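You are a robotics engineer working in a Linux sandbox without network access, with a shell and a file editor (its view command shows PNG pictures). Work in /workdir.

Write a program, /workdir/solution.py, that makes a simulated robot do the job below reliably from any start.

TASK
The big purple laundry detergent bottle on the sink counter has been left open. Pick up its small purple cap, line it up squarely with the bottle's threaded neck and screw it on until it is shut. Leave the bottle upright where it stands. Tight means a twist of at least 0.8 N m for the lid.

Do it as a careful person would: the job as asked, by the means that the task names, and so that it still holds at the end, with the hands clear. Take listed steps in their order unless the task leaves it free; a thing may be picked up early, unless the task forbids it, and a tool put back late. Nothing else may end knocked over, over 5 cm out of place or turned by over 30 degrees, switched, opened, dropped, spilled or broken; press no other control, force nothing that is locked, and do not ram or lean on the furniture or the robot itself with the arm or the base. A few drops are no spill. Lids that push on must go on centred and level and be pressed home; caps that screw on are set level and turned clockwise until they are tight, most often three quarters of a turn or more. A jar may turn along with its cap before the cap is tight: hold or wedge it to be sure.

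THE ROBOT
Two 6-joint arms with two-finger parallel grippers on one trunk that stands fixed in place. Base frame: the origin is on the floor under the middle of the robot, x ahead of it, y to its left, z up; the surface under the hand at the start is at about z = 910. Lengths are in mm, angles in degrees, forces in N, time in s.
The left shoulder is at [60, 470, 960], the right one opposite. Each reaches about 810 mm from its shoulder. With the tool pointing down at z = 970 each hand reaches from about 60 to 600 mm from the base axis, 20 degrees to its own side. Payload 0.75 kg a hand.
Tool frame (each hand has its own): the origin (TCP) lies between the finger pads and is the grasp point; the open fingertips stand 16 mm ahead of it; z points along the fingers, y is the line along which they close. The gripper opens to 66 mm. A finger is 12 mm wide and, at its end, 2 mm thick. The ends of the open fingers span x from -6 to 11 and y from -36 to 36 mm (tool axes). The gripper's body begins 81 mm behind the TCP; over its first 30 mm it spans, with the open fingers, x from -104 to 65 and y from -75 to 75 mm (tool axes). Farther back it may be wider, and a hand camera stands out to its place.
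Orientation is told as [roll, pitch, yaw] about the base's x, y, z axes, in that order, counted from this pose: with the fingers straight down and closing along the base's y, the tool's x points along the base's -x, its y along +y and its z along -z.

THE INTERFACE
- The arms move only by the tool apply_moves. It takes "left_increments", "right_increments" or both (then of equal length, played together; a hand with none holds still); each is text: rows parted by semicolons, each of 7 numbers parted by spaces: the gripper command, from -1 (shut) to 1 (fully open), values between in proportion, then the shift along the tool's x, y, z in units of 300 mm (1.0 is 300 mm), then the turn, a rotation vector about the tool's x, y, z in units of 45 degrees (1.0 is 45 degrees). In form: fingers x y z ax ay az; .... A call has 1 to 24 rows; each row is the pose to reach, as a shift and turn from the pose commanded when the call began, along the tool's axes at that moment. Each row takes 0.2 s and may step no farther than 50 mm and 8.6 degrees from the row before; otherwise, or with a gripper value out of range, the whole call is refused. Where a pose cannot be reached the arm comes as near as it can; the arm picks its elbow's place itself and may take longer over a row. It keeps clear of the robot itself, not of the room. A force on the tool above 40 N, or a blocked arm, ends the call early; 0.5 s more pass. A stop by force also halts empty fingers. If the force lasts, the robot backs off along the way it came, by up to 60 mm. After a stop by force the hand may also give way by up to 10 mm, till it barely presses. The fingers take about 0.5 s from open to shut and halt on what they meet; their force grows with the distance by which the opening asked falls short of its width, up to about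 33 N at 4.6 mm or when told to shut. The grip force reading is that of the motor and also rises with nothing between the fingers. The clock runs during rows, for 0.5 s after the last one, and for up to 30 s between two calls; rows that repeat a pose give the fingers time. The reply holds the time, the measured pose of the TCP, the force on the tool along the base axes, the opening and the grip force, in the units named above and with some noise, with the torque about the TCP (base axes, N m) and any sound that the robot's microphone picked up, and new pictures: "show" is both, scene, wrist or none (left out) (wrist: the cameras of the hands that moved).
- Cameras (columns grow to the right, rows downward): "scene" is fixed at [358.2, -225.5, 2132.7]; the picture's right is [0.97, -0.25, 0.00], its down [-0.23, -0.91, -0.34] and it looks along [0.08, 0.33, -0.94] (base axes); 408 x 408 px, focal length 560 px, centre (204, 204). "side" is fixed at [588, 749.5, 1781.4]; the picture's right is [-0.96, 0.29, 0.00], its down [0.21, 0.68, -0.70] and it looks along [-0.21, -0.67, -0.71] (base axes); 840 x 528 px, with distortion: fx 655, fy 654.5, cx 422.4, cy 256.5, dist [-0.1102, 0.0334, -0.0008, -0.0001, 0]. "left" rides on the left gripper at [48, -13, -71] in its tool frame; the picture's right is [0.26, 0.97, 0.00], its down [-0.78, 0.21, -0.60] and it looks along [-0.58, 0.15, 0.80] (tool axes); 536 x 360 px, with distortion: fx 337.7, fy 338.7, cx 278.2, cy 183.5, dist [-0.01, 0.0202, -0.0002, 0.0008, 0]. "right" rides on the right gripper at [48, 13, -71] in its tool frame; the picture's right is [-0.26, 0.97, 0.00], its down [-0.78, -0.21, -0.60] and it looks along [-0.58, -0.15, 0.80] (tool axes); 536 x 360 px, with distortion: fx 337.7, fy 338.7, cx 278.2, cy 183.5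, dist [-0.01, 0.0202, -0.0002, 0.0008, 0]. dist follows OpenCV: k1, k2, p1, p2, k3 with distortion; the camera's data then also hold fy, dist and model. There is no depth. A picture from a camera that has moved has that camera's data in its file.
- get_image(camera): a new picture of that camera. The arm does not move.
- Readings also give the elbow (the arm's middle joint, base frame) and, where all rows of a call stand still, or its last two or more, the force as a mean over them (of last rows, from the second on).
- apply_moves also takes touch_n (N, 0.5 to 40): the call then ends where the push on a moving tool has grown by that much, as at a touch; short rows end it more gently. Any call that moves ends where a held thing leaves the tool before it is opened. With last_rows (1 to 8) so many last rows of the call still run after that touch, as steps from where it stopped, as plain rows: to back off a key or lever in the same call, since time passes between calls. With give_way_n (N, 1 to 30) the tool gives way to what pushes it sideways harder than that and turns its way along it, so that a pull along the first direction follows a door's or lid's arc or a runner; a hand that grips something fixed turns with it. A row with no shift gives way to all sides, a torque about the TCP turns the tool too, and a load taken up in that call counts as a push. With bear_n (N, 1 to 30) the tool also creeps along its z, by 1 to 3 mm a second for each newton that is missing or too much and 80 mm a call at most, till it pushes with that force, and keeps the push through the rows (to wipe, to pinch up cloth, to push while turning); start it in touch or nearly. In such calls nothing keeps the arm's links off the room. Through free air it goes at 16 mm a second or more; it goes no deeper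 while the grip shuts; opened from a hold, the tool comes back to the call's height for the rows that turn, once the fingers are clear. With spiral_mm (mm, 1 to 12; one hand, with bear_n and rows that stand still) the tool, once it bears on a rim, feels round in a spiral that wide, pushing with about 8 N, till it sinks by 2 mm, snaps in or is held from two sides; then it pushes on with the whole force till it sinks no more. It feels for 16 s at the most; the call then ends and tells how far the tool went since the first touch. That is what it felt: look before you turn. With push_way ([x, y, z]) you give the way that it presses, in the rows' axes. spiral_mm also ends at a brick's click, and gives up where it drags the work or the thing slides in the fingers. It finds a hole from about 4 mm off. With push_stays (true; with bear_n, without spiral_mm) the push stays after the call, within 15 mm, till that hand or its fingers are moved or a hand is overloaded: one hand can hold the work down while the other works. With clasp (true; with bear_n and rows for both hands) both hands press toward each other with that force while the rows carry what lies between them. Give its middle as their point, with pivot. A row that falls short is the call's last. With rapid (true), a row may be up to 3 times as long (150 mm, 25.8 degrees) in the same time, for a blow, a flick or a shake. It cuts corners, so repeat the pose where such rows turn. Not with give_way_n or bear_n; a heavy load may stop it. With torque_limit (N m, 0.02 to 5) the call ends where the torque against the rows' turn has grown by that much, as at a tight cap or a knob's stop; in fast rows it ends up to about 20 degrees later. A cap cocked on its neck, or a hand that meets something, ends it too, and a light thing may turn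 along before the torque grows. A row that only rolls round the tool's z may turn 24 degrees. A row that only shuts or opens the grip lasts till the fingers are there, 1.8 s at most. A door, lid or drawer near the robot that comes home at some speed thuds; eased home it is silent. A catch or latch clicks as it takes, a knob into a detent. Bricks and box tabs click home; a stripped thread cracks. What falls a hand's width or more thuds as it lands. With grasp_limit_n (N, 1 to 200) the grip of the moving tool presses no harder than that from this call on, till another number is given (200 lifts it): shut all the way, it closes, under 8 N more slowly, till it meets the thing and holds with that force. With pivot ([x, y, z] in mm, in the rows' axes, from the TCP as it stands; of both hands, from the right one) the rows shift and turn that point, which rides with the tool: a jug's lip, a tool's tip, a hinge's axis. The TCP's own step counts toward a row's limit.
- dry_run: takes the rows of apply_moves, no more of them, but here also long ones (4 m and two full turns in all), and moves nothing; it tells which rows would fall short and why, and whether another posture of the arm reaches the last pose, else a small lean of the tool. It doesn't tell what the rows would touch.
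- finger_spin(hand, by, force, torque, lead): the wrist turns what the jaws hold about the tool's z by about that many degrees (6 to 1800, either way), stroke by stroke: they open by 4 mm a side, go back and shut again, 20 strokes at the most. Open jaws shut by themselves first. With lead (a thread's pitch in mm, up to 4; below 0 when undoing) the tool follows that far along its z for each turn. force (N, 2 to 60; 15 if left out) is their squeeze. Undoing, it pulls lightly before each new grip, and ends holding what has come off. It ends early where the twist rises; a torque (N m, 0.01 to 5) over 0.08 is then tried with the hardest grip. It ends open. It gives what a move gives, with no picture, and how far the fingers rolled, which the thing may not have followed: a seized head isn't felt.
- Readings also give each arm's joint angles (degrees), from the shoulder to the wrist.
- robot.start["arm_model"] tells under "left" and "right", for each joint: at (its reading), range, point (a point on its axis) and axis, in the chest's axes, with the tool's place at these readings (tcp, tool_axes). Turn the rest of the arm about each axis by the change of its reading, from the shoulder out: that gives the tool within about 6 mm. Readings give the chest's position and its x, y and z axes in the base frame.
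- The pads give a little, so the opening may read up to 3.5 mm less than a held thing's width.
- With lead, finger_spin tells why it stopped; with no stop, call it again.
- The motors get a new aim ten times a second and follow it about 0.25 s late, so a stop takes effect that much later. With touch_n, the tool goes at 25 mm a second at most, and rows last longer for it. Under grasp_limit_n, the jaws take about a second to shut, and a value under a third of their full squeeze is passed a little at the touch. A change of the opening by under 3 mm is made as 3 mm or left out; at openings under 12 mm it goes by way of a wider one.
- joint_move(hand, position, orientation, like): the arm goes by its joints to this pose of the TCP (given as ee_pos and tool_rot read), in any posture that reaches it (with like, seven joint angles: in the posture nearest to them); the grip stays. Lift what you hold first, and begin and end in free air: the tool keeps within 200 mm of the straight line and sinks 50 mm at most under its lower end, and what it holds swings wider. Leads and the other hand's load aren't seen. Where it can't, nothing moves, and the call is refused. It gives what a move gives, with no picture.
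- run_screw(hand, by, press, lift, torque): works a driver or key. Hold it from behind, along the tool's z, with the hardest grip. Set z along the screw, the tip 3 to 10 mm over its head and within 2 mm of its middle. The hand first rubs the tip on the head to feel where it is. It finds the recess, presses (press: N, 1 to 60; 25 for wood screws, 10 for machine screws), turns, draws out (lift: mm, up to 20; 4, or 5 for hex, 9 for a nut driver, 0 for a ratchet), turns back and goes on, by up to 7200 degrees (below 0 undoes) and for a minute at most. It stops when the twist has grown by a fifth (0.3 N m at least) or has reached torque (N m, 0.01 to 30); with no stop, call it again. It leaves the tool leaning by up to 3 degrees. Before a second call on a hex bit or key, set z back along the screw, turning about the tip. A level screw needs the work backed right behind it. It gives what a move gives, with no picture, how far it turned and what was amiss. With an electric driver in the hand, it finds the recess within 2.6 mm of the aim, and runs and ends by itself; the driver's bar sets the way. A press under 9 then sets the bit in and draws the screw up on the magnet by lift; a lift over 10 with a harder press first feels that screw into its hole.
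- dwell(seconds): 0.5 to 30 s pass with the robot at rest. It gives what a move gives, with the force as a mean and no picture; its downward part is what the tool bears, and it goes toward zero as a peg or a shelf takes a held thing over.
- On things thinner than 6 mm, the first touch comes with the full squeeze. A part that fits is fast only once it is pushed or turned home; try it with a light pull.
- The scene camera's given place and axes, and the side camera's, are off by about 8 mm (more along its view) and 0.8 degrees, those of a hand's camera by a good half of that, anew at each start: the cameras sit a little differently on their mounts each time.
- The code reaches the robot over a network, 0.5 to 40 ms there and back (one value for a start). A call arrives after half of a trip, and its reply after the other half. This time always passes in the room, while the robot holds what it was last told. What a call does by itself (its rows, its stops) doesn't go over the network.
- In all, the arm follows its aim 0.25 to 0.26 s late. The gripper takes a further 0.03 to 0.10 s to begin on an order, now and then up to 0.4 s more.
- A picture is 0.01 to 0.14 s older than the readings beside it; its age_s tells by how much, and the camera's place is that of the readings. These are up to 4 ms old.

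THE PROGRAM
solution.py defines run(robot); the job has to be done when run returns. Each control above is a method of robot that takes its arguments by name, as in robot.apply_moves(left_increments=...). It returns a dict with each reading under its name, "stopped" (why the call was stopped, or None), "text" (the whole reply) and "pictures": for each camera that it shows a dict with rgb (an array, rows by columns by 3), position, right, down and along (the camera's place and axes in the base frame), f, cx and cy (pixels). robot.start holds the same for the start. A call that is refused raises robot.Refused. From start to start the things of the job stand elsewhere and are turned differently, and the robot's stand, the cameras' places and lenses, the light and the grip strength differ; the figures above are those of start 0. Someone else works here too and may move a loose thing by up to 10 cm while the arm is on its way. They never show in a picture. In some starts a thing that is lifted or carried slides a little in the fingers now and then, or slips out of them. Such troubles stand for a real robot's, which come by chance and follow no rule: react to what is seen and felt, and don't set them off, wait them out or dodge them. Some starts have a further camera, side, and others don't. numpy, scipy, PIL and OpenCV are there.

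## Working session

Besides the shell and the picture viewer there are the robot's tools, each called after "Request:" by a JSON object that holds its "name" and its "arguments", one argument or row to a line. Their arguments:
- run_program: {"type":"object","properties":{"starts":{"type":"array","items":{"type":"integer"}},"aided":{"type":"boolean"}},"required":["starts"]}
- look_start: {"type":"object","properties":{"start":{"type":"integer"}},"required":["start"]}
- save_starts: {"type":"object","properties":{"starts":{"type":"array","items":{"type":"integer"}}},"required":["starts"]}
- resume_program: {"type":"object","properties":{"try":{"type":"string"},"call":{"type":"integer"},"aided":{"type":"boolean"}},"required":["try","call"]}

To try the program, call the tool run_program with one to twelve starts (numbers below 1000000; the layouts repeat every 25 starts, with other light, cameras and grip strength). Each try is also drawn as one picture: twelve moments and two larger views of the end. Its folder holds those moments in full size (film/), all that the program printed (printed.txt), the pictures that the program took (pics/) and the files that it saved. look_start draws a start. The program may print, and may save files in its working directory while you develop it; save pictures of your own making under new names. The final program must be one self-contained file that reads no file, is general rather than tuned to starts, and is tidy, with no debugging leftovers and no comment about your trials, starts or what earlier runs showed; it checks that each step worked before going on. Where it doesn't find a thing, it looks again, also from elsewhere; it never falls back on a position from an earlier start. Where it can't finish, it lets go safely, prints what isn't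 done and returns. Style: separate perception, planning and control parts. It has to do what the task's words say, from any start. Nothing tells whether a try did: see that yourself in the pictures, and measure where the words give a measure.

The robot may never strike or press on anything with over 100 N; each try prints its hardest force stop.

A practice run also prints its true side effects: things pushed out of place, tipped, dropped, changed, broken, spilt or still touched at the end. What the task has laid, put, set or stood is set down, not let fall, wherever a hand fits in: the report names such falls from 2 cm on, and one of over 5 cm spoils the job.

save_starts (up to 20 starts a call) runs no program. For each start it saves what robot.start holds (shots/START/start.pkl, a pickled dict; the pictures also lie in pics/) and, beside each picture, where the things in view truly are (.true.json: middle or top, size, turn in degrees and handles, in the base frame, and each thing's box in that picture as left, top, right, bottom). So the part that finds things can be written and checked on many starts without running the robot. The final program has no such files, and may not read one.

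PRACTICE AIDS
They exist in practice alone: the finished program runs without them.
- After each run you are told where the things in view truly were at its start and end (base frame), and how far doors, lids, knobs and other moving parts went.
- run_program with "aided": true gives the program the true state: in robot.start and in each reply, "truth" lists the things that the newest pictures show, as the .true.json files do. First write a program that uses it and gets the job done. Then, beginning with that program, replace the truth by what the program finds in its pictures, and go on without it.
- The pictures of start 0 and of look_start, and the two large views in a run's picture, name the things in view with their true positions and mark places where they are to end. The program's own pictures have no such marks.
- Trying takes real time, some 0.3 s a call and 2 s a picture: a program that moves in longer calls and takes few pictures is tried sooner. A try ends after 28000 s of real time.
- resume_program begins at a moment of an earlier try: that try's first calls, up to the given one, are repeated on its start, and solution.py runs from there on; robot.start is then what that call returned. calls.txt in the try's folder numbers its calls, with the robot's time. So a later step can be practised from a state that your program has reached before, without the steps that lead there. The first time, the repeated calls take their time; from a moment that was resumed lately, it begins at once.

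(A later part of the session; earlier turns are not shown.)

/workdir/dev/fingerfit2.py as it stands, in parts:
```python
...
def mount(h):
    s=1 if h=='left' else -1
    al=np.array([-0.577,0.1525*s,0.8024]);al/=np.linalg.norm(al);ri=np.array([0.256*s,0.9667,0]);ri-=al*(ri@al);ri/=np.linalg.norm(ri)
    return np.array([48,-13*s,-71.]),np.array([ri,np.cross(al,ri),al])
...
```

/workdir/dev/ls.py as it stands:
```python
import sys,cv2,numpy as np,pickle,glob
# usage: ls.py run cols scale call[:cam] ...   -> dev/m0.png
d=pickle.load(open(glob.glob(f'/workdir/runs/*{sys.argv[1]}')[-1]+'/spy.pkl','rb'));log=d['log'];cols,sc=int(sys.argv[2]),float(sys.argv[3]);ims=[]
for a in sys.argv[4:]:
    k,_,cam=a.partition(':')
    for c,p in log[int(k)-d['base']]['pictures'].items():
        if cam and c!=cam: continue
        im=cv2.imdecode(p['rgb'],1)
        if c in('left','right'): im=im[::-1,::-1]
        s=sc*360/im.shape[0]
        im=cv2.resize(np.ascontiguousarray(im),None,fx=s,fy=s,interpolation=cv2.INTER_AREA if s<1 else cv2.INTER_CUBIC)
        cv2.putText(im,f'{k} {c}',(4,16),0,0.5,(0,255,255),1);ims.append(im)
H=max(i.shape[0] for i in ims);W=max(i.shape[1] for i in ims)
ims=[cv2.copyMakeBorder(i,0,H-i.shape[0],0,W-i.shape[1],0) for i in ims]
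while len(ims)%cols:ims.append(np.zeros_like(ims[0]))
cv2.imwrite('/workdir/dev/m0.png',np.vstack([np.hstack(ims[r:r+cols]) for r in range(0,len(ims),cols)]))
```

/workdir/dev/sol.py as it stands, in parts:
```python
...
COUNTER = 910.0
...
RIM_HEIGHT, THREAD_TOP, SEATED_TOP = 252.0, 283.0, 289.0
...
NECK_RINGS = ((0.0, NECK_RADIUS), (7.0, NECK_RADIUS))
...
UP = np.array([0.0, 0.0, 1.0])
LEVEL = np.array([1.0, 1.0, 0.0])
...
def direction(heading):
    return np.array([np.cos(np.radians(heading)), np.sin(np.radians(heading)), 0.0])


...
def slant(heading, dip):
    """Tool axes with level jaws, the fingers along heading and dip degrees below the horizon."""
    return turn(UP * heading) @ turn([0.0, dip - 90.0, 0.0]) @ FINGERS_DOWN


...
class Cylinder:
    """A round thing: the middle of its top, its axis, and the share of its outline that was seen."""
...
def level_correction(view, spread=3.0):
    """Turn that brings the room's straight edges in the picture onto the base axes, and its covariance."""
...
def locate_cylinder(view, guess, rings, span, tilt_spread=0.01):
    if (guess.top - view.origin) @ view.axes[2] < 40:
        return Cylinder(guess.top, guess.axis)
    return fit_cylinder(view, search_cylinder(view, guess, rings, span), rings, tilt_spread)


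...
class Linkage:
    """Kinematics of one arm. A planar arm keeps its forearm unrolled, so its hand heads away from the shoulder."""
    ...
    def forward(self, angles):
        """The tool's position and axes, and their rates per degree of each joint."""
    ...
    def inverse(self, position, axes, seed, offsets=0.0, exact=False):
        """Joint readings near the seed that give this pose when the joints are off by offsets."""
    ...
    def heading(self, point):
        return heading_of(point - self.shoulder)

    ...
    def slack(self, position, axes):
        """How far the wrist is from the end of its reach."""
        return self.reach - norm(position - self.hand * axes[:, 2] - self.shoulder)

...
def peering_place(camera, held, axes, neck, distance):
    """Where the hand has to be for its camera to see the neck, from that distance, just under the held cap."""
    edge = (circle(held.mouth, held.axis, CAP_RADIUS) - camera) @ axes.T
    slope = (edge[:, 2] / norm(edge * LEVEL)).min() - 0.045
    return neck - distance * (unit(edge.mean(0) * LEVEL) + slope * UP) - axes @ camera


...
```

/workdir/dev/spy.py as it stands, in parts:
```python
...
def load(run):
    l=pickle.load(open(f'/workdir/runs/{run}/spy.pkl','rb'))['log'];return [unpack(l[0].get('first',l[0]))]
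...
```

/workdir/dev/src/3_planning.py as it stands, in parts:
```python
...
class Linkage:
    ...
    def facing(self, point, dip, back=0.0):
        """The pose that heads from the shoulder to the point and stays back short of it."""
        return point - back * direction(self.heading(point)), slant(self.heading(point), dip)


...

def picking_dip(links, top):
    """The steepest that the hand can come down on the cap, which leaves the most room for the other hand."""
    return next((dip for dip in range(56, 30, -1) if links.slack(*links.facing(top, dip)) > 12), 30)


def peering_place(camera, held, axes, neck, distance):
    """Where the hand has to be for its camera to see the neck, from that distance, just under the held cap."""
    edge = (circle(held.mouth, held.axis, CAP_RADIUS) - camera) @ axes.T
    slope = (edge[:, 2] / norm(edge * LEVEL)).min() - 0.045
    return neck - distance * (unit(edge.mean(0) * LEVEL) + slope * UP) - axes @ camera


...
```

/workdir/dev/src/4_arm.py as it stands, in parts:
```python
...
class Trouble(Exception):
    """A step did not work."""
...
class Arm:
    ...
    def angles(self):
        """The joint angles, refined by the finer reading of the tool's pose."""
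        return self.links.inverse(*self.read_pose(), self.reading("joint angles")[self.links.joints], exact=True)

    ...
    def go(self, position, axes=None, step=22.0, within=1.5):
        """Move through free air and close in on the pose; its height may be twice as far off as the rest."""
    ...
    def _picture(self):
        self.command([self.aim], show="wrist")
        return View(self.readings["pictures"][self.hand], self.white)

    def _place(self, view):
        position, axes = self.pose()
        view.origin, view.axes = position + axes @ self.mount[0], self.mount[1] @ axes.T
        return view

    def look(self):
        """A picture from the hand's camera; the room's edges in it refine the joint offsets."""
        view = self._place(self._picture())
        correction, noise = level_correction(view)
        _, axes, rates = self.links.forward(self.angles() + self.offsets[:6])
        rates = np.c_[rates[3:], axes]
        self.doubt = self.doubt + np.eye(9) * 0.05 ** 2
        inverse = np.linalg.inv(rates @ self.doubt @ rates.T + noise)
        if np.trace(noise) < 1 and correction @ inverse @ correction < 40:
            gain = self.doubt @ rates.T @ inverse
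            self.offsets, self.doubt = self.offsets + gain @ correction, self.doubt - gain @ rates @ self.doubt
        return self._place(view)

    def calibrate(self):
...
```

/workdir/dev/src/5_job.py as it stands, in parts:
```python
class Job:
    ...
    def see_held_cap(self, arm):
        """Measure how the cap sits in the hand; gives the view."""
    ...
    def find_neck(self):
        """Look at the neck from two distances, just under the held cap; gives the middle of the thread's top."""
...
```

```bash
cd /workdir; cat dev/src/5_job.py
```

```text
class Job:
    PASSING_PLACE = np.array([390.0, -95.0, COUNTER + 320])
    CARRYING_DIP = 15.0
    PICK_DEPTH, TURN_DEPTH = -3.0, 16.0
    STAND_OFF = 55.0
    HANDLE_WINDOW = (-18.0, 28.0)
    TIGHT, ENOUGH = 1.15, 0.9

    def __init__(self, robot):
        self.robot = robot
        readings = dict(robot.start)
        self.left = Arm(robot, readings, "left")
        self.right = Arm(robot, readings, "right", planar=True)
        self.bottle = self.cap = self.neck = self.clutter = None
        self.dip = self.home = self.home_yaw = self.stand = None
        self.seated = self.braced = False
        self.sidesteps = cycle((0.0, 0.0, 2.0, -2.0, 0.0, 3.5, -3.5))

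    # Looking

    def fixed_view(self, camera="scene"):
        return View(self.robot.get_image(camera=camera)["pictures"][camera])

    def views_of_counter(self):
        for camera in ("scene", "side"):
            if camera in self.robot.start["pictures"]:
                yield self.fixed_view(camera)
        for heading in (35, 15, 55):
            position = self.right.links.shoulder + 380 * direction(heading) + 300 * UP
            self.right.go(position, slant(heading, 65), within=8)
            yield self.right.look()

    def survey(self):
        """Find the bottle and the loose cap."""
        bottle = None
        for view in self.views_of_counter():
            bottle = bottle or find_bottle(view)
            if not bottle:
                continue
            if self.clutter is None:
                self.clutter = clutter_around(view, bottle)
            cap = find_cap(view, bottle)
            if cap:
                self.bottle, self.cap = bottle, cap
                return
        raise Trouble("the cap is not to be seen" if bottle else "the bottle is not to be seen")

    def see_bottle(self, yaws):
        """Measure the bottle's place and yaw from the right hand and from above; gives the latter view."""
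        for _ in range(3):
            aimed_at = self.bottle.foot
            self.right.go(*watch_pose(self.right.links, aimed_at), within=10)
            views = [self.right.look(), self.fixed_view()]
            bottle = fit_bottle(views, aimed_at, yaws, self.seated)
            if bottle.match < 0.6:
                self.bottle = find_bottle(views[1]) or self.bottle
                continue
            self.bottle = fit_bottle(views, bottle.foot, bottle.yaw + np.arange(-6, 7, 2), self.seated)
            if norm((bottle.foot - aimed_at) * LEVEL) < 55:
                return views[1]
        raise Trouble("the bottle is not to be seen")

    def see_held_cap(self, arm):
        """Measure how the cap sits in the hand; gives the view."""
        view = arm.look()
        cap = fit_cylinder(view, arm.cap(), CAP_RINGS, tilt_spread=4)
        for span in (8, 22):
            if cap.seen < 0.55:
                other = locate_cylinder(view, arm.cap(), CAP_RINGS, span, tilt_spread=6)
                cap = other if other.seen > cap.seen + 0.05 else cap
        if cap.seen < 0.25 or not arm.holds_cap():
            raise Trouble(f"the cap is not to be seen in the {arm.hand} hand")
        arm.note_cap(cap)
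        return view

    def see_seated_cap(self):
        for span in (20, 45):
            cap = locate_cylinder(self.left.look(), self.cap, SEATED_RINGS, span)
            if cap.seen > 0.4:
                self.cap = cap
                return
        raise Trouble("the cap is not to be seen on the bottle")

    # Bringing the cap to the bottle

    def prepare(self):
        """Measure the hands' cameras and joints."""
        for arm in (self.left, self.right):
            arm.sync()
            for dip in (35, 45, 25):
                arm.go(*arm.links.facing(rest_pose(arm.links)[0], dip), within=8)
                if arm.calibrate():
                    break
            else:
                raise Trouble(f"the {arm.hand} camera does not show the fingers")
            arm.look()
        for swing in (28, -32, 0):
            self.left.go(*rest_pose(self.left.links, swing), within=8)
            self.left.look()

    def pick_cap(self):
        right = self.right
        for back, rise, steeper, within in ((100, 100, 12, 8), (45, 25, 0, 3), (15, 8, 0, 1.5)):
            for _ in range(3):
                aimed_at, dip = self.cap.top, picking_dip(right.links, self.cap.top)
                right.go(*right.links.facing(aimed_at + rise * UP, dip + steeper, back), within=within)
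                cap = find_cap(right.look(), self.bottle, [aimed_at])
                if not cap:
                    raise Trouble("the cap is no longer where it was")
                self.cap = cap
                if norm(cap.top - aimed_at) < 0.4 * back + 6:
                    break
                right.go(right.pose()[0] * LEVEL + UP * (COUNTER + 140), within=10)
        right.go(*right.links.facing(self.cap.top - self.PICK_DEPTH * UP, dip), step=5, within=1.2)
        right.note_cap(self.cap)
        right.set_grip(-1)
        right.move(right.pose()[0] + 14 * UP, step=2.5)
        right.move(*right.links.facing(self.cap.top + 50 * UP, dip, 20), step=10)
        if not right.holds_cap():
            raise Trouble("the cap was not picked up")

    def pass_cap(self):
        """Pass the cap from the right hand to the left, whose fingers go in flat under the right ones."""
        left, right, place = self.left, self.right, self.PASSING_PLACE
        dip = picking_dip(right.links, self.cap.top)
        outward = min(right.links.distance(place), right.links.distance(self.bottle.foot) - 170)
        below = right.links.shoulder * LEVEL + outward * direction(right.links.heading(right.pose()[0]))
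        for position in (below + UP * (COUNTER + 160), below + UP * place[2], place):
            right.go(*right.links.facing(position, dip), within=8)
            if not right.holds_cap():
                raise Trouble("the cap has left the right hand")
        self.see_held_cap(right)
        cap = right.cap()
        depth = np.clip((cap.top - right.pose()[0]) @ cap.axis + 30, 24, 28)
        for back, steeper, span, within in ((62, 8, 35, 3), (32, 2, 10, 1.2), (6, 0, 8, 1.2)):
            cap = locate_cylinder(left.look(), cap, CAP_RINGS, span, tilt_spread=4)
            if cap.seen < 0.3 or not right.holds_cap():
                raise Trouble("the cap is not to be seen in the right hand")
            position, axes = left.links.facing(cap.top - depth * cap.axis, self.CARRYING_DIP + steeper, back)
            left.go(position, tilt_onto(UP, cap.axis) @ axes, step=8, within=within)
        left.note_cap(cap)
        left.set_grip(-1)
        if not left.holds_cap():
            left.set_grip(1)
            left.move(*left.links.facing(position, self.CARRYING_DIP, 60), step=8)
            raise Trouble("the left hand missed the cap")
        right.set_grip(0.88)
        position, axes = right.pose()
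        right.move(position - 25 * axes[:, 2], step=6, hold=0)
        right.go(*right.links.facing(position + 45 * UP, dip - 8, 35), step=10, within=5)
        right.go(*right.links.facing(position + 45 * UP, 42, 130), within=10)
        right.set_grip(1)
        left.go(*left.links.facing(place + 20 * UP, 30, 140), within=10)
        self.see_held_cap(left)

    def holding(self, mouth, tip=0.0):
        """The left hand's pose that has the cap's mouth here, level or with its far edge tipped down."""
        heading, held = self.left.links.heading(mouth), self.left.held
        axes = slant(heading, self.CARRYING_DIP)
        axes = turn(tip * direction(heading + 90)) @ tilt_onto(axes @ held.axis, UP) @ axes
        return mouth - axes @ held.mouth, axes

    def find_neck(self):
        """Look at the neck from two distances, just under the held cap; gives the middle of the thread's top."""
        left = self.left
        necks = [Cylinder(self.bottle.foot * LEVEL + UP * (COUNTER + RIM_HEIGHT))]
        for distance, span in ((215, 35), (165, 10)):
            aimed_at = necks[-1].top
            axes = self.holding(aimed_at)[1]
            left.go(peering_place(left.mount[0], left.held, axes, aimed_at, distance), axes, within=3)
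            necks.append(locate_cylinder(self.see_held_cap(left), necks[-1], NECK_RINGS, span))
            if necks[-1].seen < 0.65:
                raise Trouble("the neck is not to be seen")
        if norm(necks[2].top - necks[1].top) > 6:
            raise Trouble("the two looks at the neck do not agree")
        return necks[2].top + UP * (THREAD_TOP - RIM_HEIGHT)

    def sunk(self, thread):
        """How far the held cap has gone down over the thread."""
        return thread[2] - self.left.cap().mouth[2]

    def slip_on(self, thread):
        """Hook the cap's far edge behind the neck, draw it level and lower it; tells whether it went down."""
        left, out = self.left, direction(self.left.links.heading(thread))
        left.go(*self.holding(thread + 20 * UP - 70 * out), within=4)
        for _ in range(4):
            over = thread + 14 * UP + 5 * out
            tip = next((t for t in range(12, -6, -1) if left.links.slack(*self.holding(over, t)) > -2), -6)
            beyond = out * np.clip(0.6 * tip, -5, 5)
            left.go(*self.holding(thread + 14 * UP + beyond, tip), step=12, within=1)
            self.see_held_cap(left)
            if norm((left.cap().mouth - thread - beyond) * LEVEL) < 1.5:
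                break
        left.move(*self.holding(thread - 5 * UP + beyond, tip), step=3, loaded=True)
        left.move(*self.holding(thread - 8 * UP - 0.4 * beyond, tip), step=1.5, loaded=True)
        if self.sunk(thread) < 1.5:
            return False
        left.move(*self.holding(thread - 16 * UP), step=1.5, loaded=True)
        if self.sunk(thread) < 6:
            return False
        left.move(*self.holding(left.cap().mouth * LEVEL + UP * (thread[2] - SEAT_DEPTH - 6)), step=3, loaded=True)
        self.see_held_cap(left)
        return self.sunk(thread) > SEAT_DEPTH - 10

    def seat_cap(self):
        """Set the cap over the neck and leave it there; plan where the bottle can be turned and held."""
        left = self.left
        overhead = self.see_bottle(np.arange(0, 360, 10))
        thread = self.find_neck()
        if self.home is None:
            self.home, self.home_yaw = thread, self.bottle.yaw
            clutter = self.clutter - fit_bottle([overhead], self.bottle.foot, [self.bottle.yaw]).foot
            self.stand = thread + turning_shift(self.right.links, self.bottle.foot, clutter)
        if not self.slip_on(thread + next(self.sidesteps) * direction(left.links.heading(thread) + 90)):
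            left.move(left.pose()[0] + UP * (self.sunk(thread) + 22), step=4, loaded=True)
            left.go(*self.holding(thread + 22 * UP - 100 * direction(left.links.heading(thread))), within=6)
            raise Trouble("the cap did not go over the neck")
        self.seated, self.dip = True, screwing_dip(left.links, self.bottle.foot)
        self.leave_cap()

    def put_cap_on(self):
        left = self.left
        left.links.planar = True
        if not left.holds_cap():
            if not self.right.holds_cap():
                self.withdraw()
                self.survey()
            left.go(*left.links.facing(self.PASSING_PLACE, self.CARRYING_DIP + 15, 120), within=8)
            if not self.right.holds_cap():
                self.pick_cap()
            self.pass_cap()
        self.seat_cap()

    # Turning the seated cap

    def at_cap(self, heading, back=0.0):
        return (self.cap.top - self.TURN_DEPTH * UP - back * direction(heading),
                slant(heading, self.dip + 6 * back / self.STAND_OFF))

    def hand_heading(self):
        return heading_of(self.left.pose(self.left.goal)[1][:, 1]) - 90

    def swing_to(self, heading):
        """Swing the open hand round the cap, well clear of it."""
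        self.left.links.planar, now = False, self.hand_heading()
        headings = np.linspace(now, now + wrap(heading - now), 2 + int(abs(wrap(heading - now)) / 4))[1:]
        self.left.follow([self.at_cap(h, self.STAND_OFF) for h in headings])

    def take_cap(self, heading):
        left = self.left
        self.swing_to(heading)
        for _ in range(3):
            self.see_seated_cap()
            left.go(*self.at_cap(heading, 30), step=12)
            left.go(*self.at_cap(heading), step=8, within=2)
            left.note_cap(self.cap)
            left.held.top[1] = 0
            left.set_grip(-1)
            if left.holds_cap():
                return
            self.leave_cap()
        raise Trouble("the cap could not be gripped")

    def leave_cap(self):
        left = self.left
        left.relax()
        left.set_grip(1)
        self.cap, heading = Cylinder(left.cap().top), self.hand_heading()
        left.move(left.pose()[0] - 28 * direction(heading), step=7)
        left.move(*self.at_cap(heading, self.STAND_OFF), step=12)

    def twist(self, angle, toward=None):
        """Turn the gripped cap about its upright axis, anticlockwise by angle, and lead it toward a place."""
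        left = self.left
        position, axes = left.pose(left.goal)
        top = position + axes @ left.held.top
        shift = np.zeros(3) if toward is None else (toward - top) * LEVEL
        count = 1 + int(max(abs(angle) / 2.5, norm(shift) / 3))
        turns = [(s, turn(UP * angle * s) @ axes) for s in np.arange(1, count + 1) / count]
        return left.follow([(top + shift * s - r @ left.held.top, r) for s, r in turns], loaded=True)

    def slide_to(self, place):
        """Slide the bottle by its gripped cap."""
        for _ in range(4):
            miss = (place - self.left.cap().top) * LEVEL
            if norm(miss) < 3:
                break
            self.left.move(self.left.pose(self.left.goal)[0] + miss, step=4, loaded=True)

    def swing_limit(self):
        places = (self.cap.top, self.stand * LEVEL + self.cap.top * UP)
        return min(widest_swing(self.left.links, top - self.TURN_DEPTH * UP, self.dip) for top in places)

    def stroke(self, angle):
        """One stroke of at most this angle, after which the bottle is measured again."""
        angle = np.clip(angle, -2 * self.swing_limit(), 2 * self.swing_limit())
        self.take_cap(self.left.links.heading(self.cap.top) - angle / 2)
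        self.twist(angle, self.stand)
        self.slide_to(self.stand)
        self.leave_cap()
        self.see_bottle(self.bottle.yaw + np.arange(min(angle, 0) - 18, max(angle, 0) + 19, 6))

    def present_handle(self):
        """Screw on until the bottle, which turns along once the cap is snug, offers its handle to the right hand."""
        self.stroke(-60)
        for _ in range(20):
            angle = handle_angle(self.right.links, self.bottle)
            if self.HANDLE_WINDOW[0] < angle < self.HANDLE_WINDOW[1]:
                return
            self.stroke(-((angle - 5) % 360))
        raise Trouble("the handle did not come round")

    def hold_handle(self):
        right = self.right
        for _ in range(3):
            dip = holding_dip(right.links, self.bottle.handle)
            right.go(*right.links.facing(self.bottle.handle, dip, 110), within=5)
            seen = fit_bottle([right.look()], self.bottle.foot, [self.bottle.yaw], capped=True)
            handle = seen.handle if seen.match > 0.7 else self.bottle.handle
            self.braced = True
            right.set_grip(0.64)
            right.go(*right.links.facing(handle, dip, 35), within=2)
            right.go(*right.links.facing(handle, dip), step=7, within=3)
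            right.set_grip(-1)
            if 2 * HANDLE_RADIUS - 8 < right.gap() < 2 * HANDLE_RADIUS + 5:
                return
            self.leave_handle()
            self.see_bottle(self.bottle.yaw + np.arange(-30, 31, 6))
        raise Trouble("the handle could not be gripped")

    def leave_handle(self):
        right = self.right
        right.relax()
        right.set_grip(0.64)
        position, axes = right.pose()
        right.move(position - 45 * axes[:, 2], step=8)
        right.move(position - 110 * axes[:, 2])
        right.set_grip(1)
        self.braced = False

    def idle_twists(self, headings):
        """What the left arm's own friction adds to the twist that it reads at each heading after the first."""
        twists = []
        for heading in headings:
            self.swing_to(heading)
            twists.append(self.left.reading("torque")[2])
        return np.convolve(np.pad(twists[1:], 1, "edge"), np.ones(3) / 3, "valid")

    def hard_stroke(self, heading, idle_twists, step):
        """Turn in small steps until the cap is tight, while the right hand leans against it; gives the twists."""
        left, right = self.left, self.right
        self.take_cap(heading)
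        right.relax()
        rest, lean, twists = right.angles()[0], 0.0, [0.0]
        for idle in idle_twists:
            if twists[-1] > self.TIGHT or not self.twist(-step):
                break
            twists.append(left.reading("torque")[2] - idle)
            push = np.clip(2 * (rest - right.angles()[0]), -0.8, 0.8)
            if twists[-1] <= self.TIGHT and abs(push) > 0.2 and abs(lean + push) < 4.5:
                lean += push
                right.command([right.aim + np.eye(6)[0] * push * s for s in (0.5, 1, 1)])
        left.relax()
        right.relax()
        self.leave_cap()
        return twists

    def tighten(self, step=4.0):
        """Where the fingers slip before the full twist, it will do that they keep up enough for a long way."""
        facing = self.left.links.heading(self.cap.top)
        headings = np.arange(facing + 15, facing - self.swing_limit() - 1, -step)
        idle_twists, enough = self.idle_twists(headings), 0
        for _ in range(12):
            twists = np.array(self.hard_stroke(headings[0], idle_twists, step))
            enough += (twists > self.ENOUGH).sum()
            if twists[-1] > self.TIGHT or enough >= 8:
                return
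        raise Trouble("the cap did not get tight")

    def screw_tight(self):
        self.present_handle()
        self.hold_handle()
        self.tighten()
        self.leave_handle()

    def put_back(self):
        """Turn the bottle as it stood, by its tight cap, and slide it back."""
        self.see_bottle(self.bottle.yaw + np.arange(-48, 25, 6))
        for _ in range(8):
            angle = wrap(self.home_yaw - self.bottle.yaw)
            if abs(angle) <= 8:
                if norm((self.cap.top - self.home) * LEVEL) <= 8:
                    return
                self.stand = self.home
            self.stroke(angle)
        raise Trouble("the bottle is not back in its place")

    # The whole job

    def withdraw(self):
        """Take both hands, open, to their resting poses."""
        for arm in (self.left, self.right):
            (position, axes), rest = arm.pose(), rest_pose(arm.links)
            if arm.grip < 1:
                arm.set_grip(1)
            if norm(position - rest[0]) > 40:
                arm.move(position - 50 * unit(axes[:, 2] * LEVEL) + UP * max(0, rest[0][2] - position[2]))
                arm.go(*rest, within=20)

    def free_bottle(self):
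        if self.seated and self.left.grip < 1:
            self.leave_cap()
        if self.braced:
            self.leave_handle()

    def insist(self, step, tries):
        for left_over in reversed(range(tries)):
            try:
                return step()
            except (Trouble, self.robot.Refused) as trouble:
                print(f"Trouble: {trouble}.")
                self.free_bottle()
                if not left_over:
                    raise

    def do(self):
        self.insist(self.survey, 2)
        self.insist(self.prepare, 2)
        self.insist(self.put_cap_on, 12)
        self.insist(self.screw_tight, 3)
        self.insist(self.put_back, 3)
        self.withdraw()


def run(robot):
    Job(robot).do()
```

```bash
cd /workdir; cat dev/spy.py; cat dev/build.sh dev/sum.sh; cat dev/exp_seat.py
```

```text
"""dev-only: run dev/sol.py with logging"""
import sys,pickle,time,traceback,functools,numpy as np
sys.path.insert(0,'/workdir/dev')
import sol,lib,cv2
np.set_printoptions(precision=1,suppress=True,linewidth=220)
class Rec:
    def __init__(s,robot,base=0): s.r=robot;s.start=robot.start;s.Refused=robot.Refused;s.log=[s.slim(robot.start)];s.last={};s.base=base;s.T=lib.things(robot.start)
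    def slim(s,r):
        r=dict(r)
        if r.get('pictures'): r['pictures']={k:{**p,'rgb':cv2.imencode('.jpg',p['rgb'][:,:,::-1],[1,96])[1]} for k,p in r['pictures'].items()}
        return r
    @property
    def n(s): return s.base+len(s.log)-1
    def __getattr__(s,n):
        if n.startswith('__'): raise AttributeError(n)
        def f(**kw):
            r=getattr(s.r,n)(**kw);s.log.append({**s.slim(r),'call':(n,kw)})
            for h in [h for h in('left','right') if h+'_increments' in kw or kw.get('hand')==h]:
                R=lib.rpy2R(r[h+'_tool_rot']);o=' '.join(f'{k}={v}' for k,v in kw.items() if 'incre' not in k and k not in('hand','position','orientation'))
                print('#%d t%.0f %s n%d p%s ypr%s F%s T%s g%.1f/%.0f q%s %s'%(s.n,r['t'],h[0],kw.get(h+'_increments','').count(';')+1,r[h+'_ee_pos'],lib.ypr(R),np.round(r[h+'_force']).astype(int),r[h+'_torque'],r[h+'_finger_gap'],r[h+'_grip_force'],np.round(r[h+'_joint angles']).astype(int)[[0,1,3,4,5,6]],o))
            if r.get('stopped'): print('!',s.n,'STOP',r['stopped'][:200])
            ex=[l for l in r['text'].split('\n') if l and not l.startswith(('t:','left_','right_','chest','left joints','right joints','taken','stopped in')) and 'stops so far' not in l]
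            if ex and n!='get_image' and not(n=='joint_move' and s.n<12): print('!',s.n,'TXT',' | '.join(ex)[:300])
            if r.get('pictures') and 'truth' in r:
                s.T={**s.T,**lib.things(r)};s.log[-1]['T']=s.T
                cur={k:(t['centre'],t['yaw'],t['tilt']) for k,t in s.T.items()}
                if cur!=s.last: print('T',s.n,' '.join(f'{k[:3]} {[int(a) for a in v[0]]} y{v[1]:.0f} t{v[2]}' for k,v in sorted(cur.items())),'rel %.0f'%sol.wrap(cur['lid'][1]-cur['laundry detergent'][1]) if len(cur)==2 else '')
                s.last=cur
            return r
        return f
def patch(R):
    def wrapf(owner,name,fmt):
        fn=getattr(owner,name)
        @functools.wraps(fn)
        def g(*a,**k):
            out=fn(*a,**k);t=fmt(out,*a,**k)
            if t: print(t)
            return out
        setattr(owner,name,g)
    def keep(kind,view,**k):
        R.fits.append(dict(kind=kind,n=getattr(view,'n',None),cam=getattr(view,'cam',None),origin=view.origin,axes=view.axes,white=view.white,T=R.T,**k))
    R.fits=[]
    init=sol.View.__init__
    def vinit(s,p,white=(1.,1.,1.)):
        init(s,p,white);s.white=white;s.n=R.n;s.cam=next(iter(R.log[-1].get('pictures') or {None:0}))
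    sol.View.__init__=vinit
    names={sol.CAP_RINGS:'cap',sol.SEATED_RINGS:'seated',sol.NECK_RINGS:'neck'}
    def cyl(o,view,g,rings,*a,**k):
        keep(names[rings],view,guess=g.top,top=o.top,axis=o.axis,seen=o.seen)
        t=R.T.get('laundry detergent' if names[rings]=='neck' else 'lid');e=''
        if t: e='err%s'%(o.top-np.r_[t['centre'][:2],1162 if names[rings]=='neck' else t['centre'][2]+20])
        return f'v {view.n} {view.cam} {names[rings]} {o.top} moved{o.top-g.top} tilt{o.axis[:2]*57.3} seen {o.seen:.2f} {e}'
    wrapf(sol,'fit_cylinder',cyl)
    def bot(o,views,foot,yaws,*a,**k):
        for v in views: keep('bottle',v,foot=o.foot,yaw=o.yaw,capped=(a[0] if a else k.get('capped',False)),nyaw=len(yaws))
        t=R.T.get('laundry detergent');e=''
        if t: e='err%s %.0f'%(o.foot-np.r_[t['centre'][:2],910],sol.wrap(o.yaw-t['yaw']))
        return f'v {views[0].n} bottle {o.foot} yaw {o.yaw:.0f} match {o.match:.2f} {e}'
    wrapf(sol,'fit_bottle',bot)
    wrapf(sol,'fit_mount',lambda o,v,p,*a:f'v mount {o[0]-p} seen {o[2]:.2f} white {100*sol.white_of(v)}')
    wrapf(sol,'level_correction',lambda o,*a:f'l {R.n} corr {o[0]} sd {np.sqrt(np.trace(o[1])):.2f}')
    wrapf(sol,'turning_shift',lambda o,l,f,c:f'v shift {o} clutter {len(c)}')
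    wrapf(sol.Arm,'go',lambda o,s,p,*a,**k:f'g {R.n} {s.hand[0]} miss {s.pose()[0]-p} lag {s.lag[0]}{s.lag[1]}')
    def step(name):
        fn=getattr(sol.Job,name)
        def g(s,*a,**k):
            print(f'== {R.n} {name}',*[np.round(x,1) for x in a if np.ndim(x)==0 or len(x)==3 and name!='hard_stroke'])
            if name in TOP: R.states[R.n,name]=state(s)
            o=fn(s,*a,**k)
            if name=='slip_on': print('=> sunk %.1f held'%s.sunk(a[0]),s.left.held.top,s.left.held.axis*57.3)
            if name in('hard_stroke','slip_on'): print('=>',R.n,name,np.round(np.array(o,float),2).tolist())
            return o
        setattr(sol.Job,name,g)
    R.states={}
    for n in TOP+['stroke','find_neck','line_up','slip_on','hard_stroke']:
        if hasattr(sol.Job,n): step(n)
TOP='survey prepare pick_cap pass_cap seat_cap present_handle hold_handle tighten leave_handle put_back withdraw'.split()
def state(j):
    return pickle.dumps(({k:v for k,v in j.__dict__.items() if k not in('robot','left','right','sidesteps')},[{k:v for k,v in a.__dict__.items() if k not in('robot','readings')} for a in(j.left,j.right)]))
def restore(R,run,call):
    d=pickle.load(open(f'/workdir/runs/{run}/spy.pkl','rb'));job,arms=pickle.loads([v for (n,_),v in d['states'].items() if n==call][0])
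    now=R.start;first=load(run)[0];R.start=first;j=sol.Job(R);j.__dict__.update(job)
    for a,x in zip((j.left,j.right),arms):a.__dict__.update(x)
    last=[r for r in d['log'][:call-d['base']+1] if 'left_ee_pos' in r][-1]
    j.left.readings.update({k:v for k,v in {**last,**now}.items() if k!='pictures'});R.log[0]['first']=d['log'][0].get('first',d['log'][0])
    return j
def unpack(r):
    return {**r,'pictures':{k:{**p,'rgb':cv2.imdecode(p['rgb'],1)[:,:,::-1].copy()} for k,p in r['pictures'].items()}} if r.get('pictures') else r
def load(run):
    l=pickle.load(open(f'/workdir/runs/{run}/spy.pkl','rb'))['log'];return [unpack(l[0].get('first',l[0]))]
def spy(fn,base=0):
    def run(robot):
        so=sys.stdout;sys.stdout=open('out.txt','w');R=Rec(robot,base);patch(R);t0=time.time()
        try: fn(R)
        except Exception as e: traceback.print_exc(file=sys.stdout);print('EXC',repr(e),'at',R.n,file=so)
        print('== end',R.n,'real %.0fs'%(time.time()-t0))
        sys.stdout.flush();sys.stdout=so;pickle.dump(dict(log=R.log,fits=R.fits,states=R.states,base=base),open('spy.pkl','wb'))
    return run
#!/bin/bash
# build.sh [final] : dev/src -> dev/sol.py ; solution.py = spy wrapper or the pure file
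cd /workdir; cat dev/src/*.py > dev/sol.py; python3 -m pyflakes dev/sol.py 2>/dev/null; python3 -c "import sys;sys.path.insert(0,'dev');import sol"
if [ "$1" = final ]; then cp dev/sol.py solution.py; else printf "import sys\nsys.path.insert(0,'/workdir/dev')\nimport spy,sol\nrun=spy.spy(sol.run)\n" > solution.py; fi
for d in $(ls -d runs/$1_start* | sort -V); do echo "${d#runs/}: $(grep -E '^=>|^!.*STOP|Trouble|Error|Not done|^== end' $d/out.txt | cut -c1-${2:-110} | sed 's/  */ /g' | tr '\n' ';') $(grep '^T ' $d/out.txt | tail -1)"; done
import sys
sys.path.insert(0,'/workdir/dev')
import spy,sol
def f(R):
    j=sol.Job(R);j.insist(j.survey,2);j.insist(j.prepare,2);j.insist(j.put_cap_on,5);j.see_seated_cap()
run=spy.spy(f)
```

```bash
cd /workdir; cat dev/showfit.py dev/hover.py; grep -H "neck" runs/027_start{9,10,16,20}/out.txt | grep "^runs[^:]*:v " | sed 's/runs.027_//; s/.out.txt//; s/tilt\[[^]]*\]//; s/  */ /g' | cut -c1-130
```

```text
import sys,numpy as np,cv2
sys.path.insert(0,'/workdir/dev');import sol,capfit
# showfit.py run kind half scale call... -> dev/m0.png
RINGS=dict(cap=sol.CAP_RINGS,neck=sol.NECK_RINGS,seated=sol.SEATED_RINGS);half,S=int(sys.argv[3]),float(sys.argv[4]);ims={}
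for f,v in capfit.fits(sys.argv[1],(sys.argv[2],)):
    if str(f['n']) in sys.argv[5:]:
        im=cv2.resize((255*(v.rgb/255)**0.7).astype(np.uint8)[:,:,::-1],None,fx=S,fy=S,interpolation=cv2.INTER_CUBIC)
        P=(v.project(sol.ring_points(f['top'],f['axis'],RINGS[f['kind']]))+.5)*S
        for p in P[::2]: cv2.circle(im,tuple(np.round(p).astype(int)),1,(0,255,0),-1)
        h=int(half*S);c=P.mean(0).astype(int);im=cv2.copyMakeBorder(im,h,h,h,h,0)[max(c[1],0)+h//3:max(c[1],0)+2*h-h//3,max(c[0],0):max(c[0],0)+2*h][::-1,::-1].copy()
        cv2.putText(im,f"{f['n']} {f['seen']:.2f}",(4,16),0,0.5,(0,255,255),1);ims[f['n']]=im
H=max(i.shape[0] for i in ims.values());cv2.imwrite('/workdir/dev/m0.png',np.hstack([cv2.copyMakeBorder(i,0,H-i.shape[0],0,0,0) for i in ims.values()]))
import sys,re,glob,pickle,numpy as np
sys.path.insert(0,'/workdir/dev');import sol
np.set_printoptions(precision=1,suppress=True,linewidth=200)
for dn in sorted(glob.glob(f'/workdir/runs/{sys.argv[1]}_start*'),key=lambda s:int(s.split('start')[-1])):
    d=pickle.load(open(dn+'/spy.pkl','rb'));txt=open(dn+'/out.txt').read()
    for a,b,ok in zip(re.findall(r'== (\d+) slip_on',txt),*zip(*re.findall(r'=> (\d+) slip_on (\d)',txt))) if '=> sunk' in txt else ():
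        a,b=int(a),int(b);F=d['fits'];necks=[f for f in F if f['kind']=='neck' and f['n']<=a][-2:]
        caps=[f for f in F if f['kind']=='cap' and a<f['n']<b-1 and f['cam']=='left'];c=caps[-1]
        B=np.r_[c['T']['laundry detergent']['centre'][:2],1162];h=sol.heading_of(B-[60,470,0]);M=np.array([sol.direction(h),sol.direction(h+90),sol.UP])
        ce=lambda f:M@(f['top']-20*f['axis']-f['T']['lid']['centre'])
        held=[[f for f in F if f['kind']=='cap' and f['n']==n['n']][-1] for n in necks]
        mouth=M@(np.array(c['T']['lid']['centre'])-20*c['axis']-B-31*sol.UP)
        print(dn.split('_')[-1],ok,'true mouth',mouth,'own',M@(c['top']-40*c['axis']-necks[1]['top']-31*sol.UP),'neck err',*[M@(n['top']-B) for n in necks],'cap err',*[ce(f) for f in held+[c]],'tip %.0f'%(57.3*(M@c['axis'])[0]))
start9:v 54 left neck [ 585.4 113.6 1164.3] moved[-6.3 3.6 -0.8] seen 0.97 err[-0.6 -3.4 2.3]
start9:v 56 left neck [ 582.9 112.3 1164.2] moved[-1.2 1. 0.2] seen 0.94 err[-3.1 -4.7 2.2]
start9:v 73 left neck [ 583. 113. 1163.2] moved[ 3. -1.2 0.7] seen 0.97 err[ 0. -4. 1.2]
start9:v 76 left neck [ 576.3 111. 1162.8] moved[-4. 2.7 -0.8] seen 0.97 err[-6.7 -6. 0.8]
start9:v 81 left neck [ 580.6 110.8 1163.5] moved[-7.2 4.6 -0.7] seen 0.77 err[-2.4 -6.2 1.5]
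start9:v 84 left neck [ 578.9 109.5 1163.9] moved[ 2.4 -0.7 1.1] seen 0.55 err[-4.1 -7.5 1.9]
start9:v 90 left neck [ 579.1 108.6 1163.8] moved[0.2 1.7 0.5] seen 0.99 err[-3.9 -8.4 1.8]
start9:v 92 left neck [ 578.2 109.3 1163.6] moved[-1. 0.5 0.9] seen 0.97 err[-4.8 -7.7 1.6]
start10:v 56 left neck [ 621.7 152.6 1157.7] moved[-1.5 0.6 -1.2] seen 0.47 err[ 1.7 2.6 -4.3]
start10:v 61 left neck [ 627.2 150.9 1165.6] moved[-7.7 3. 0.6] seen 1.00 err[7.2 0.9 3.6]
start10:v 63 left neck [ 622.2 153.6 1165.8] moved[-7.8 4.9 0.8] seen 0.95 err[2.2 3.6 3.8]
start10:v 77 left neck [ 625.6 150.4 1164.5] moved[-7.5 1.7 -0.1] seen 0.99 err[5.6 0.4 2.5]
start10:v 79 left neck [ 620.8 152.1 1166.2] moved[-7.2 4.9 0.8] seen 0.97 err[0.8 2.1 4.2]
start16:v 61 left neck [ 564. 214.5 1154. ] moved[-7.3 3.7 -6. ] seen 0.34 err[ 0. 4.5 -8. ]
start16:v 66 left neck [ 574.6 210.2 1164.7] moved[-7.3 3.6 1. ] seen 1.00 err[10.6 0.2 2.7]
start16:v 68 left neck [ 573.1 211.1 1165.1] moved[-1.7 0.4 0.1] seen 1.00 err[9.1 1.1 3.1]
start20:v 55 left neck [ 426.4 146.9 1165.7] moved[-1.4 0.8 3.3] seen 0.53 err[-3.6 -5.1 3.7]
start20:v 60 left neck [ 427.2 146.9 1167.1] moved[-0.5 0.5 2.2] seen 0.54 err[-2.8 -5.1 5.1]
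start20:v 65 left neck [ 426.9 147.5 1167.7] moved[-0.8 2.3 -0. ] seen 0.99 err[-3.1 -4.5 5.7]
start20:v 67 left neck [ 424.7 147.8 1168.3] moved[-1.7 1. -0.1] seen 1.00 err[-5.3 -4.2 6.3]
start20:v 83 left neck [ 423.9 146.9 1167. ] moved[-2.6 1.9 -0.4] seen 0.55 err[-5.1 -5.1 5. ]
start20:v 88 left neck [ 425. 146.5 1167.3] moved[-1.4 1.3 0.1] seen 0.75 err[-4. -5.5 5.3]
start20:v 90 left neck [ 424.3 147.7 1167.9] moved[-1. 0.7 0.3] seen 1.00 err[-4.7 -4.3 5.9]
```

```bash
cd /workdir; python3 dev/ls.py 027_start10 2 0.8 56:left 61:left && cp dev/m0.png dev/m1.png; python3 dev/ls.py 027_start20 2 0.8 55:left 65:left; python3 -c "
import cv2,numpy as np
a=cv2.imread('dev/m1.png');b=cv2.imread('dev/m0.png');cv2.imwrite('dev/m0.png',np.vstack([a,b]))"
```

```text
(no output)
```

View /workdir/dev/m0.png

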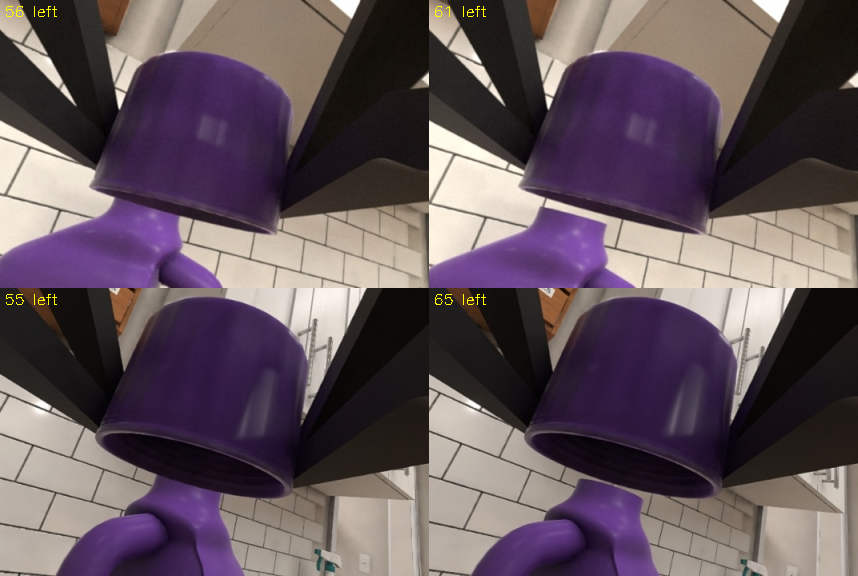

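```bash
cd /workdir; cat > dev/t8.py <<'E'
import sys,pickle,numpy as np
sys.path.insert(0,'/workdir/dev');import sol
from sol import *
np.set_printoptions(precision=1,suppress=True,linewidth=200)
st=pickle.load(open('shots/0/start.pkl','rb'));L=Linkage(st,'left',True)
cam=np.array([48,-13,-71.])
a15=slant(0,15);held=Cylinder(a15.T@(26*UP+6*direction(0)),a15.T@UP)
def holding(m,tip):
    ax=slant(L.heading(m),15+tip);return m-ax@held.mouth,ax
def lever(p,ax,pt):
    q=L.inverse(p,ax,[ -30,10,60,0,30,0]);pp,r,rates=L.forward(q)
    return (np.cross(rates[3:,3],pt-pp)+np.degrees(rates[:3,3]))@ax[:,1],q[4]
for D in (483,520,560,600,640,672):
    neck=np.array([60,470,0])+D*direction(-35)+1162*UP;th=neck+31*UP;out=direction(-35)
    tip=next((t for t in range(12,-6,-1) if L.slack(*holding(th+14*UP+5*out,t))>-2),-6)
    o=[lever(*holding(th+5*out,tip),th),lever(*holding(th-16*UP,0),th-16*UP)]
    for dist in(165,145):
      for t in(0,12,16,20):
        ax=holding(neck,t)[1];o.append(lever(peering_place(cam,held,ax,neck,dist),ax,neck))
    print(D,tip,*['%.0f/%.0f'%x for x in o])
E
python3 dev/t8.py; python3 - <<'E'
import json,glob
for s in range(25):
    t=json.load(open(glob.glob(f'/workdir/shots/{s}/pics/*scene.true.json')[0]))
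    t=t if isinstance(t,list) else t.get('things',t)
    print(s,[ [round(v) for v in x.get('middle',x.get('centre',x.get('top')))[:2]] for x in t if 'deter' in x['name'] or 'lid' in x['name']],end='; ')
E
```

```text
483 12 -124/33 -50/11 -46/11 -147/32 -176/39 -203/46 -46/10 -137/31 -164/38 -189/45
520 12 -126/34 -51/11 -38/9 -141/31 -172/38 -201/46 -40/9 -134/30 -162/37 -188/45
560 12 -131/36 -54/12 -34/8 -140/31 -171/38 -201/46 -39/8 -134/30 -163/38 -190/45
600 12 -140/39 -62/14 -35/8 -142/31 -175/39 -205/47 -42/9 -139/32 -168/39 -195/47
640 12 -153/44 -73/17 -40/9 -150/33 -183/41 -214/49 -49/11 -148/34 -178/42 -206/50
672 8 -148/42 -86/21 -48/11 -159/35 -193/44 -225/53 -59/13 -159/37 -189/45 -218/54
0 [[541, 192]]; 1 [[572, 76]]; 2 [[416, 144]]; 3 [[614, 172]]; 4 [[667, 181]]; 5 [[502, 111], [520, -150]]; 6 [[637, 147]]; 7 [[624, 170]]; 8 [[530, 129]]; 9 [[586, 117]]; 10 [[620, 150]]; 11 [[469, 0], [520, -250]]; 12 [[528, 143]]; 13 [[568, 209]]; 14 [[601, 119]]; 15 [[546, 68], [520, -150]]; 16 [[564, 210]]; 17 [[637, 208]]; 18 [[535, 273]]; 19 [[587, 225]]; 20 [[430, 152]]; 21 [[589, 217]]; 22 [[532, 204]]; 23 [[587, 133]]; 24 [[660, 189]]; 
```

```bash
cd /workdir; python3 - <<'E'
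import re
def sub(f,a,b):
    p='/workdir/dev/src/'+f;s=open(p).read();assert s.count(a)==1,(f,a,s.count(a));open(p,'w').write(s.replace(a,b))
sub('4_arm.py','''    def look(self):
        """A picture from the hand's camera; the room's edges in it refine the joint offsets."""
        view = self._place(self._picture())
        correction, noise = level_correction(view)
        _, axes, rates = self.links.forward(self.angles() + self.offsets[:6])
        rates = np.c_[rates[3:], axes]
        self.doubt = self.doubt + np.eye(9) * 0.05 ** 2
        inverse = np.linalg.inv(rates @ self.doubt @ rates.T + noise)
        if np.trace(noise) < 1 and correction @ inverse @ correction < 40:
            gain = self.doubt @ rates.T @ inverse
            self.offsets, self.doubt = self.offsets + gain @ correction, self.doubt - gain @ rates @ self.doubt
        return self._place(view)
''','''    def _learn(self, view):
        """Refine the joint offsets by the room's edges, which tell the heading least well."""
        correction, noise = level_correction(view)
        _, axes, rates = self.links.forward(self.angles() + self.offsets[:6])
        rates = np.c_[rates[3:], axes]
        self.doubt = self.doubt + np.eye(9) * 0.05 ** 2
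        inverse = np.linalg.inv(rates @ self.doubt @ rates.T + 2 * noise + np.diag([0.1, 0.1, 0.5]) ** 2)
        if np.trace(noise) < 1 and correction @ inverse @ correction < 25:
            gain = self.doubt @ rates.T @ inverse
            self.offsets, self.doubt = self.offsets + gain @ correction, self.doubt - gain @ rates @ self.doubt

    def look(self, learn=True):
        """A picture from the hand's camera. Without learning, places measured before keep their meaning."""
        view = self._place(self._picture())
        if learn:
            self._learn(view)
        return self._place(view)
''')
sub('3_planning.py','.min() - 0.045','.min() - 0.085')
sub('5_job.py','''    def see_held_cap(self, arm):
        """Measure how the cap sits in the hand; gives the view."""
        view = arm.look()
''','''    def see_held_cap(self, arm, learn=True):
        """Measure how the cap sits in the hand; gives the view."""
        view = arm.look(learn)
''')
sub('5_job.py','''        left.go(*left.links.facing(place + 20 * UP, 30, 140), within=10)
        self.see_held_cap(left)
''','''        left.go(*left.links.facing(place + 20 * UP, 30, 140), within=15)
        left.go(*waiting_pose(left.links, self.bottle.foot), within=10)
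        self.see_held_cap(left)
''')
sub('3_planning.py','''def picking_dip''','''def waiting_pose(links, foot):
    """Facing the bottle from above its height, out of the other hand's way."""
    return links.facing(foot + UP * (THREAD_TOP + 65), 30, links.distance(foot) - 350)


def picking_dip''')
s=open('/workdir/dev/src/5_job.py').read()
a=s.index('    def find_neck');b=s.index('    def sunk')
s=s[:a]+'''    def find_neck(self):
        """Close in on the neck, seen just under the held cap; gives the middle of the thread's top.

        The wrist is bent as it will be over the neck, so that what is off in it is off alike in both places.
        """
        left, neck = self.left, Cylinder(self.bottle.foot * LEVEL + UP * (COUNTER + RIM_HEIGHT))
        for distance, span in ((215, 35), (160, 12)):
            for rise in (0, 6, -6):
                axes = self.holding(neck.top, self.HOOK_TIP - 1)[1]
                left.go(peering_place(left.mount[0], left.held, axes, neck.top + rise * UP, distance), axes, within=3)
                seen = locate_cylinder(self.see_held_cap(left), neck, NECK_RINGS, span)
                if seen.seen > 0.7:
                    break
            else:
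                raise Trouble("the neck is not to be seen")
            neck = seen
        return neck.top + UP * (THREAD_TOP - RIM_HEIGHT)

'''+s[b:]
open('/workdir/dev/src/5_job.py','w').write(s)
sub('5_job.py','    CARRYING_DIP = 15.0\n','    CARRYING_DIP, HOOK_TIP = 15.0, 12\n')
sub('5_job.py','range(12, -6, -1)','range(self.HOOK_TIP, -6, -1)')
sub('5_job.py','''step=12, within=1)
            self.see_held_cap(left)''','''step=12, within=1)
            self.see_held_cap(left, learn=False)''')
sub('5_job.py','''SEAT_DEPTH - 6)), step=3, loaded=True)
        self.see_held_cap(left)''','''SEAT_DEPTH - 3)), step=3, loaded=True)
        self.see_held_cap(left, learn=False)''')
E
cat > dev/ed.py <<'E'
def sub(f,a,b):
    p='/workdir/dev/src/'+f;s=open(p).read();assert s.count(a)==1,(f,a,s.count(a));open(p,'w').write(s.replace(a,b))
def cut(f,a,b,new):
    p='/workdir/dev/src/'+f;s=open(p).read();assert s.count(a)==1,(a,s.count(a));i=s.index(a);j=s.index(b,i+1) if b else len(s);open(p,'w').write(s[:i]+new+s[j:])
E
bash dev/build.sh; cat solution.py
```

```text
import sys
sys.path.insert(0,'/workdir/dev')
import spy,sol
run=spy.spy(sol.run)
```

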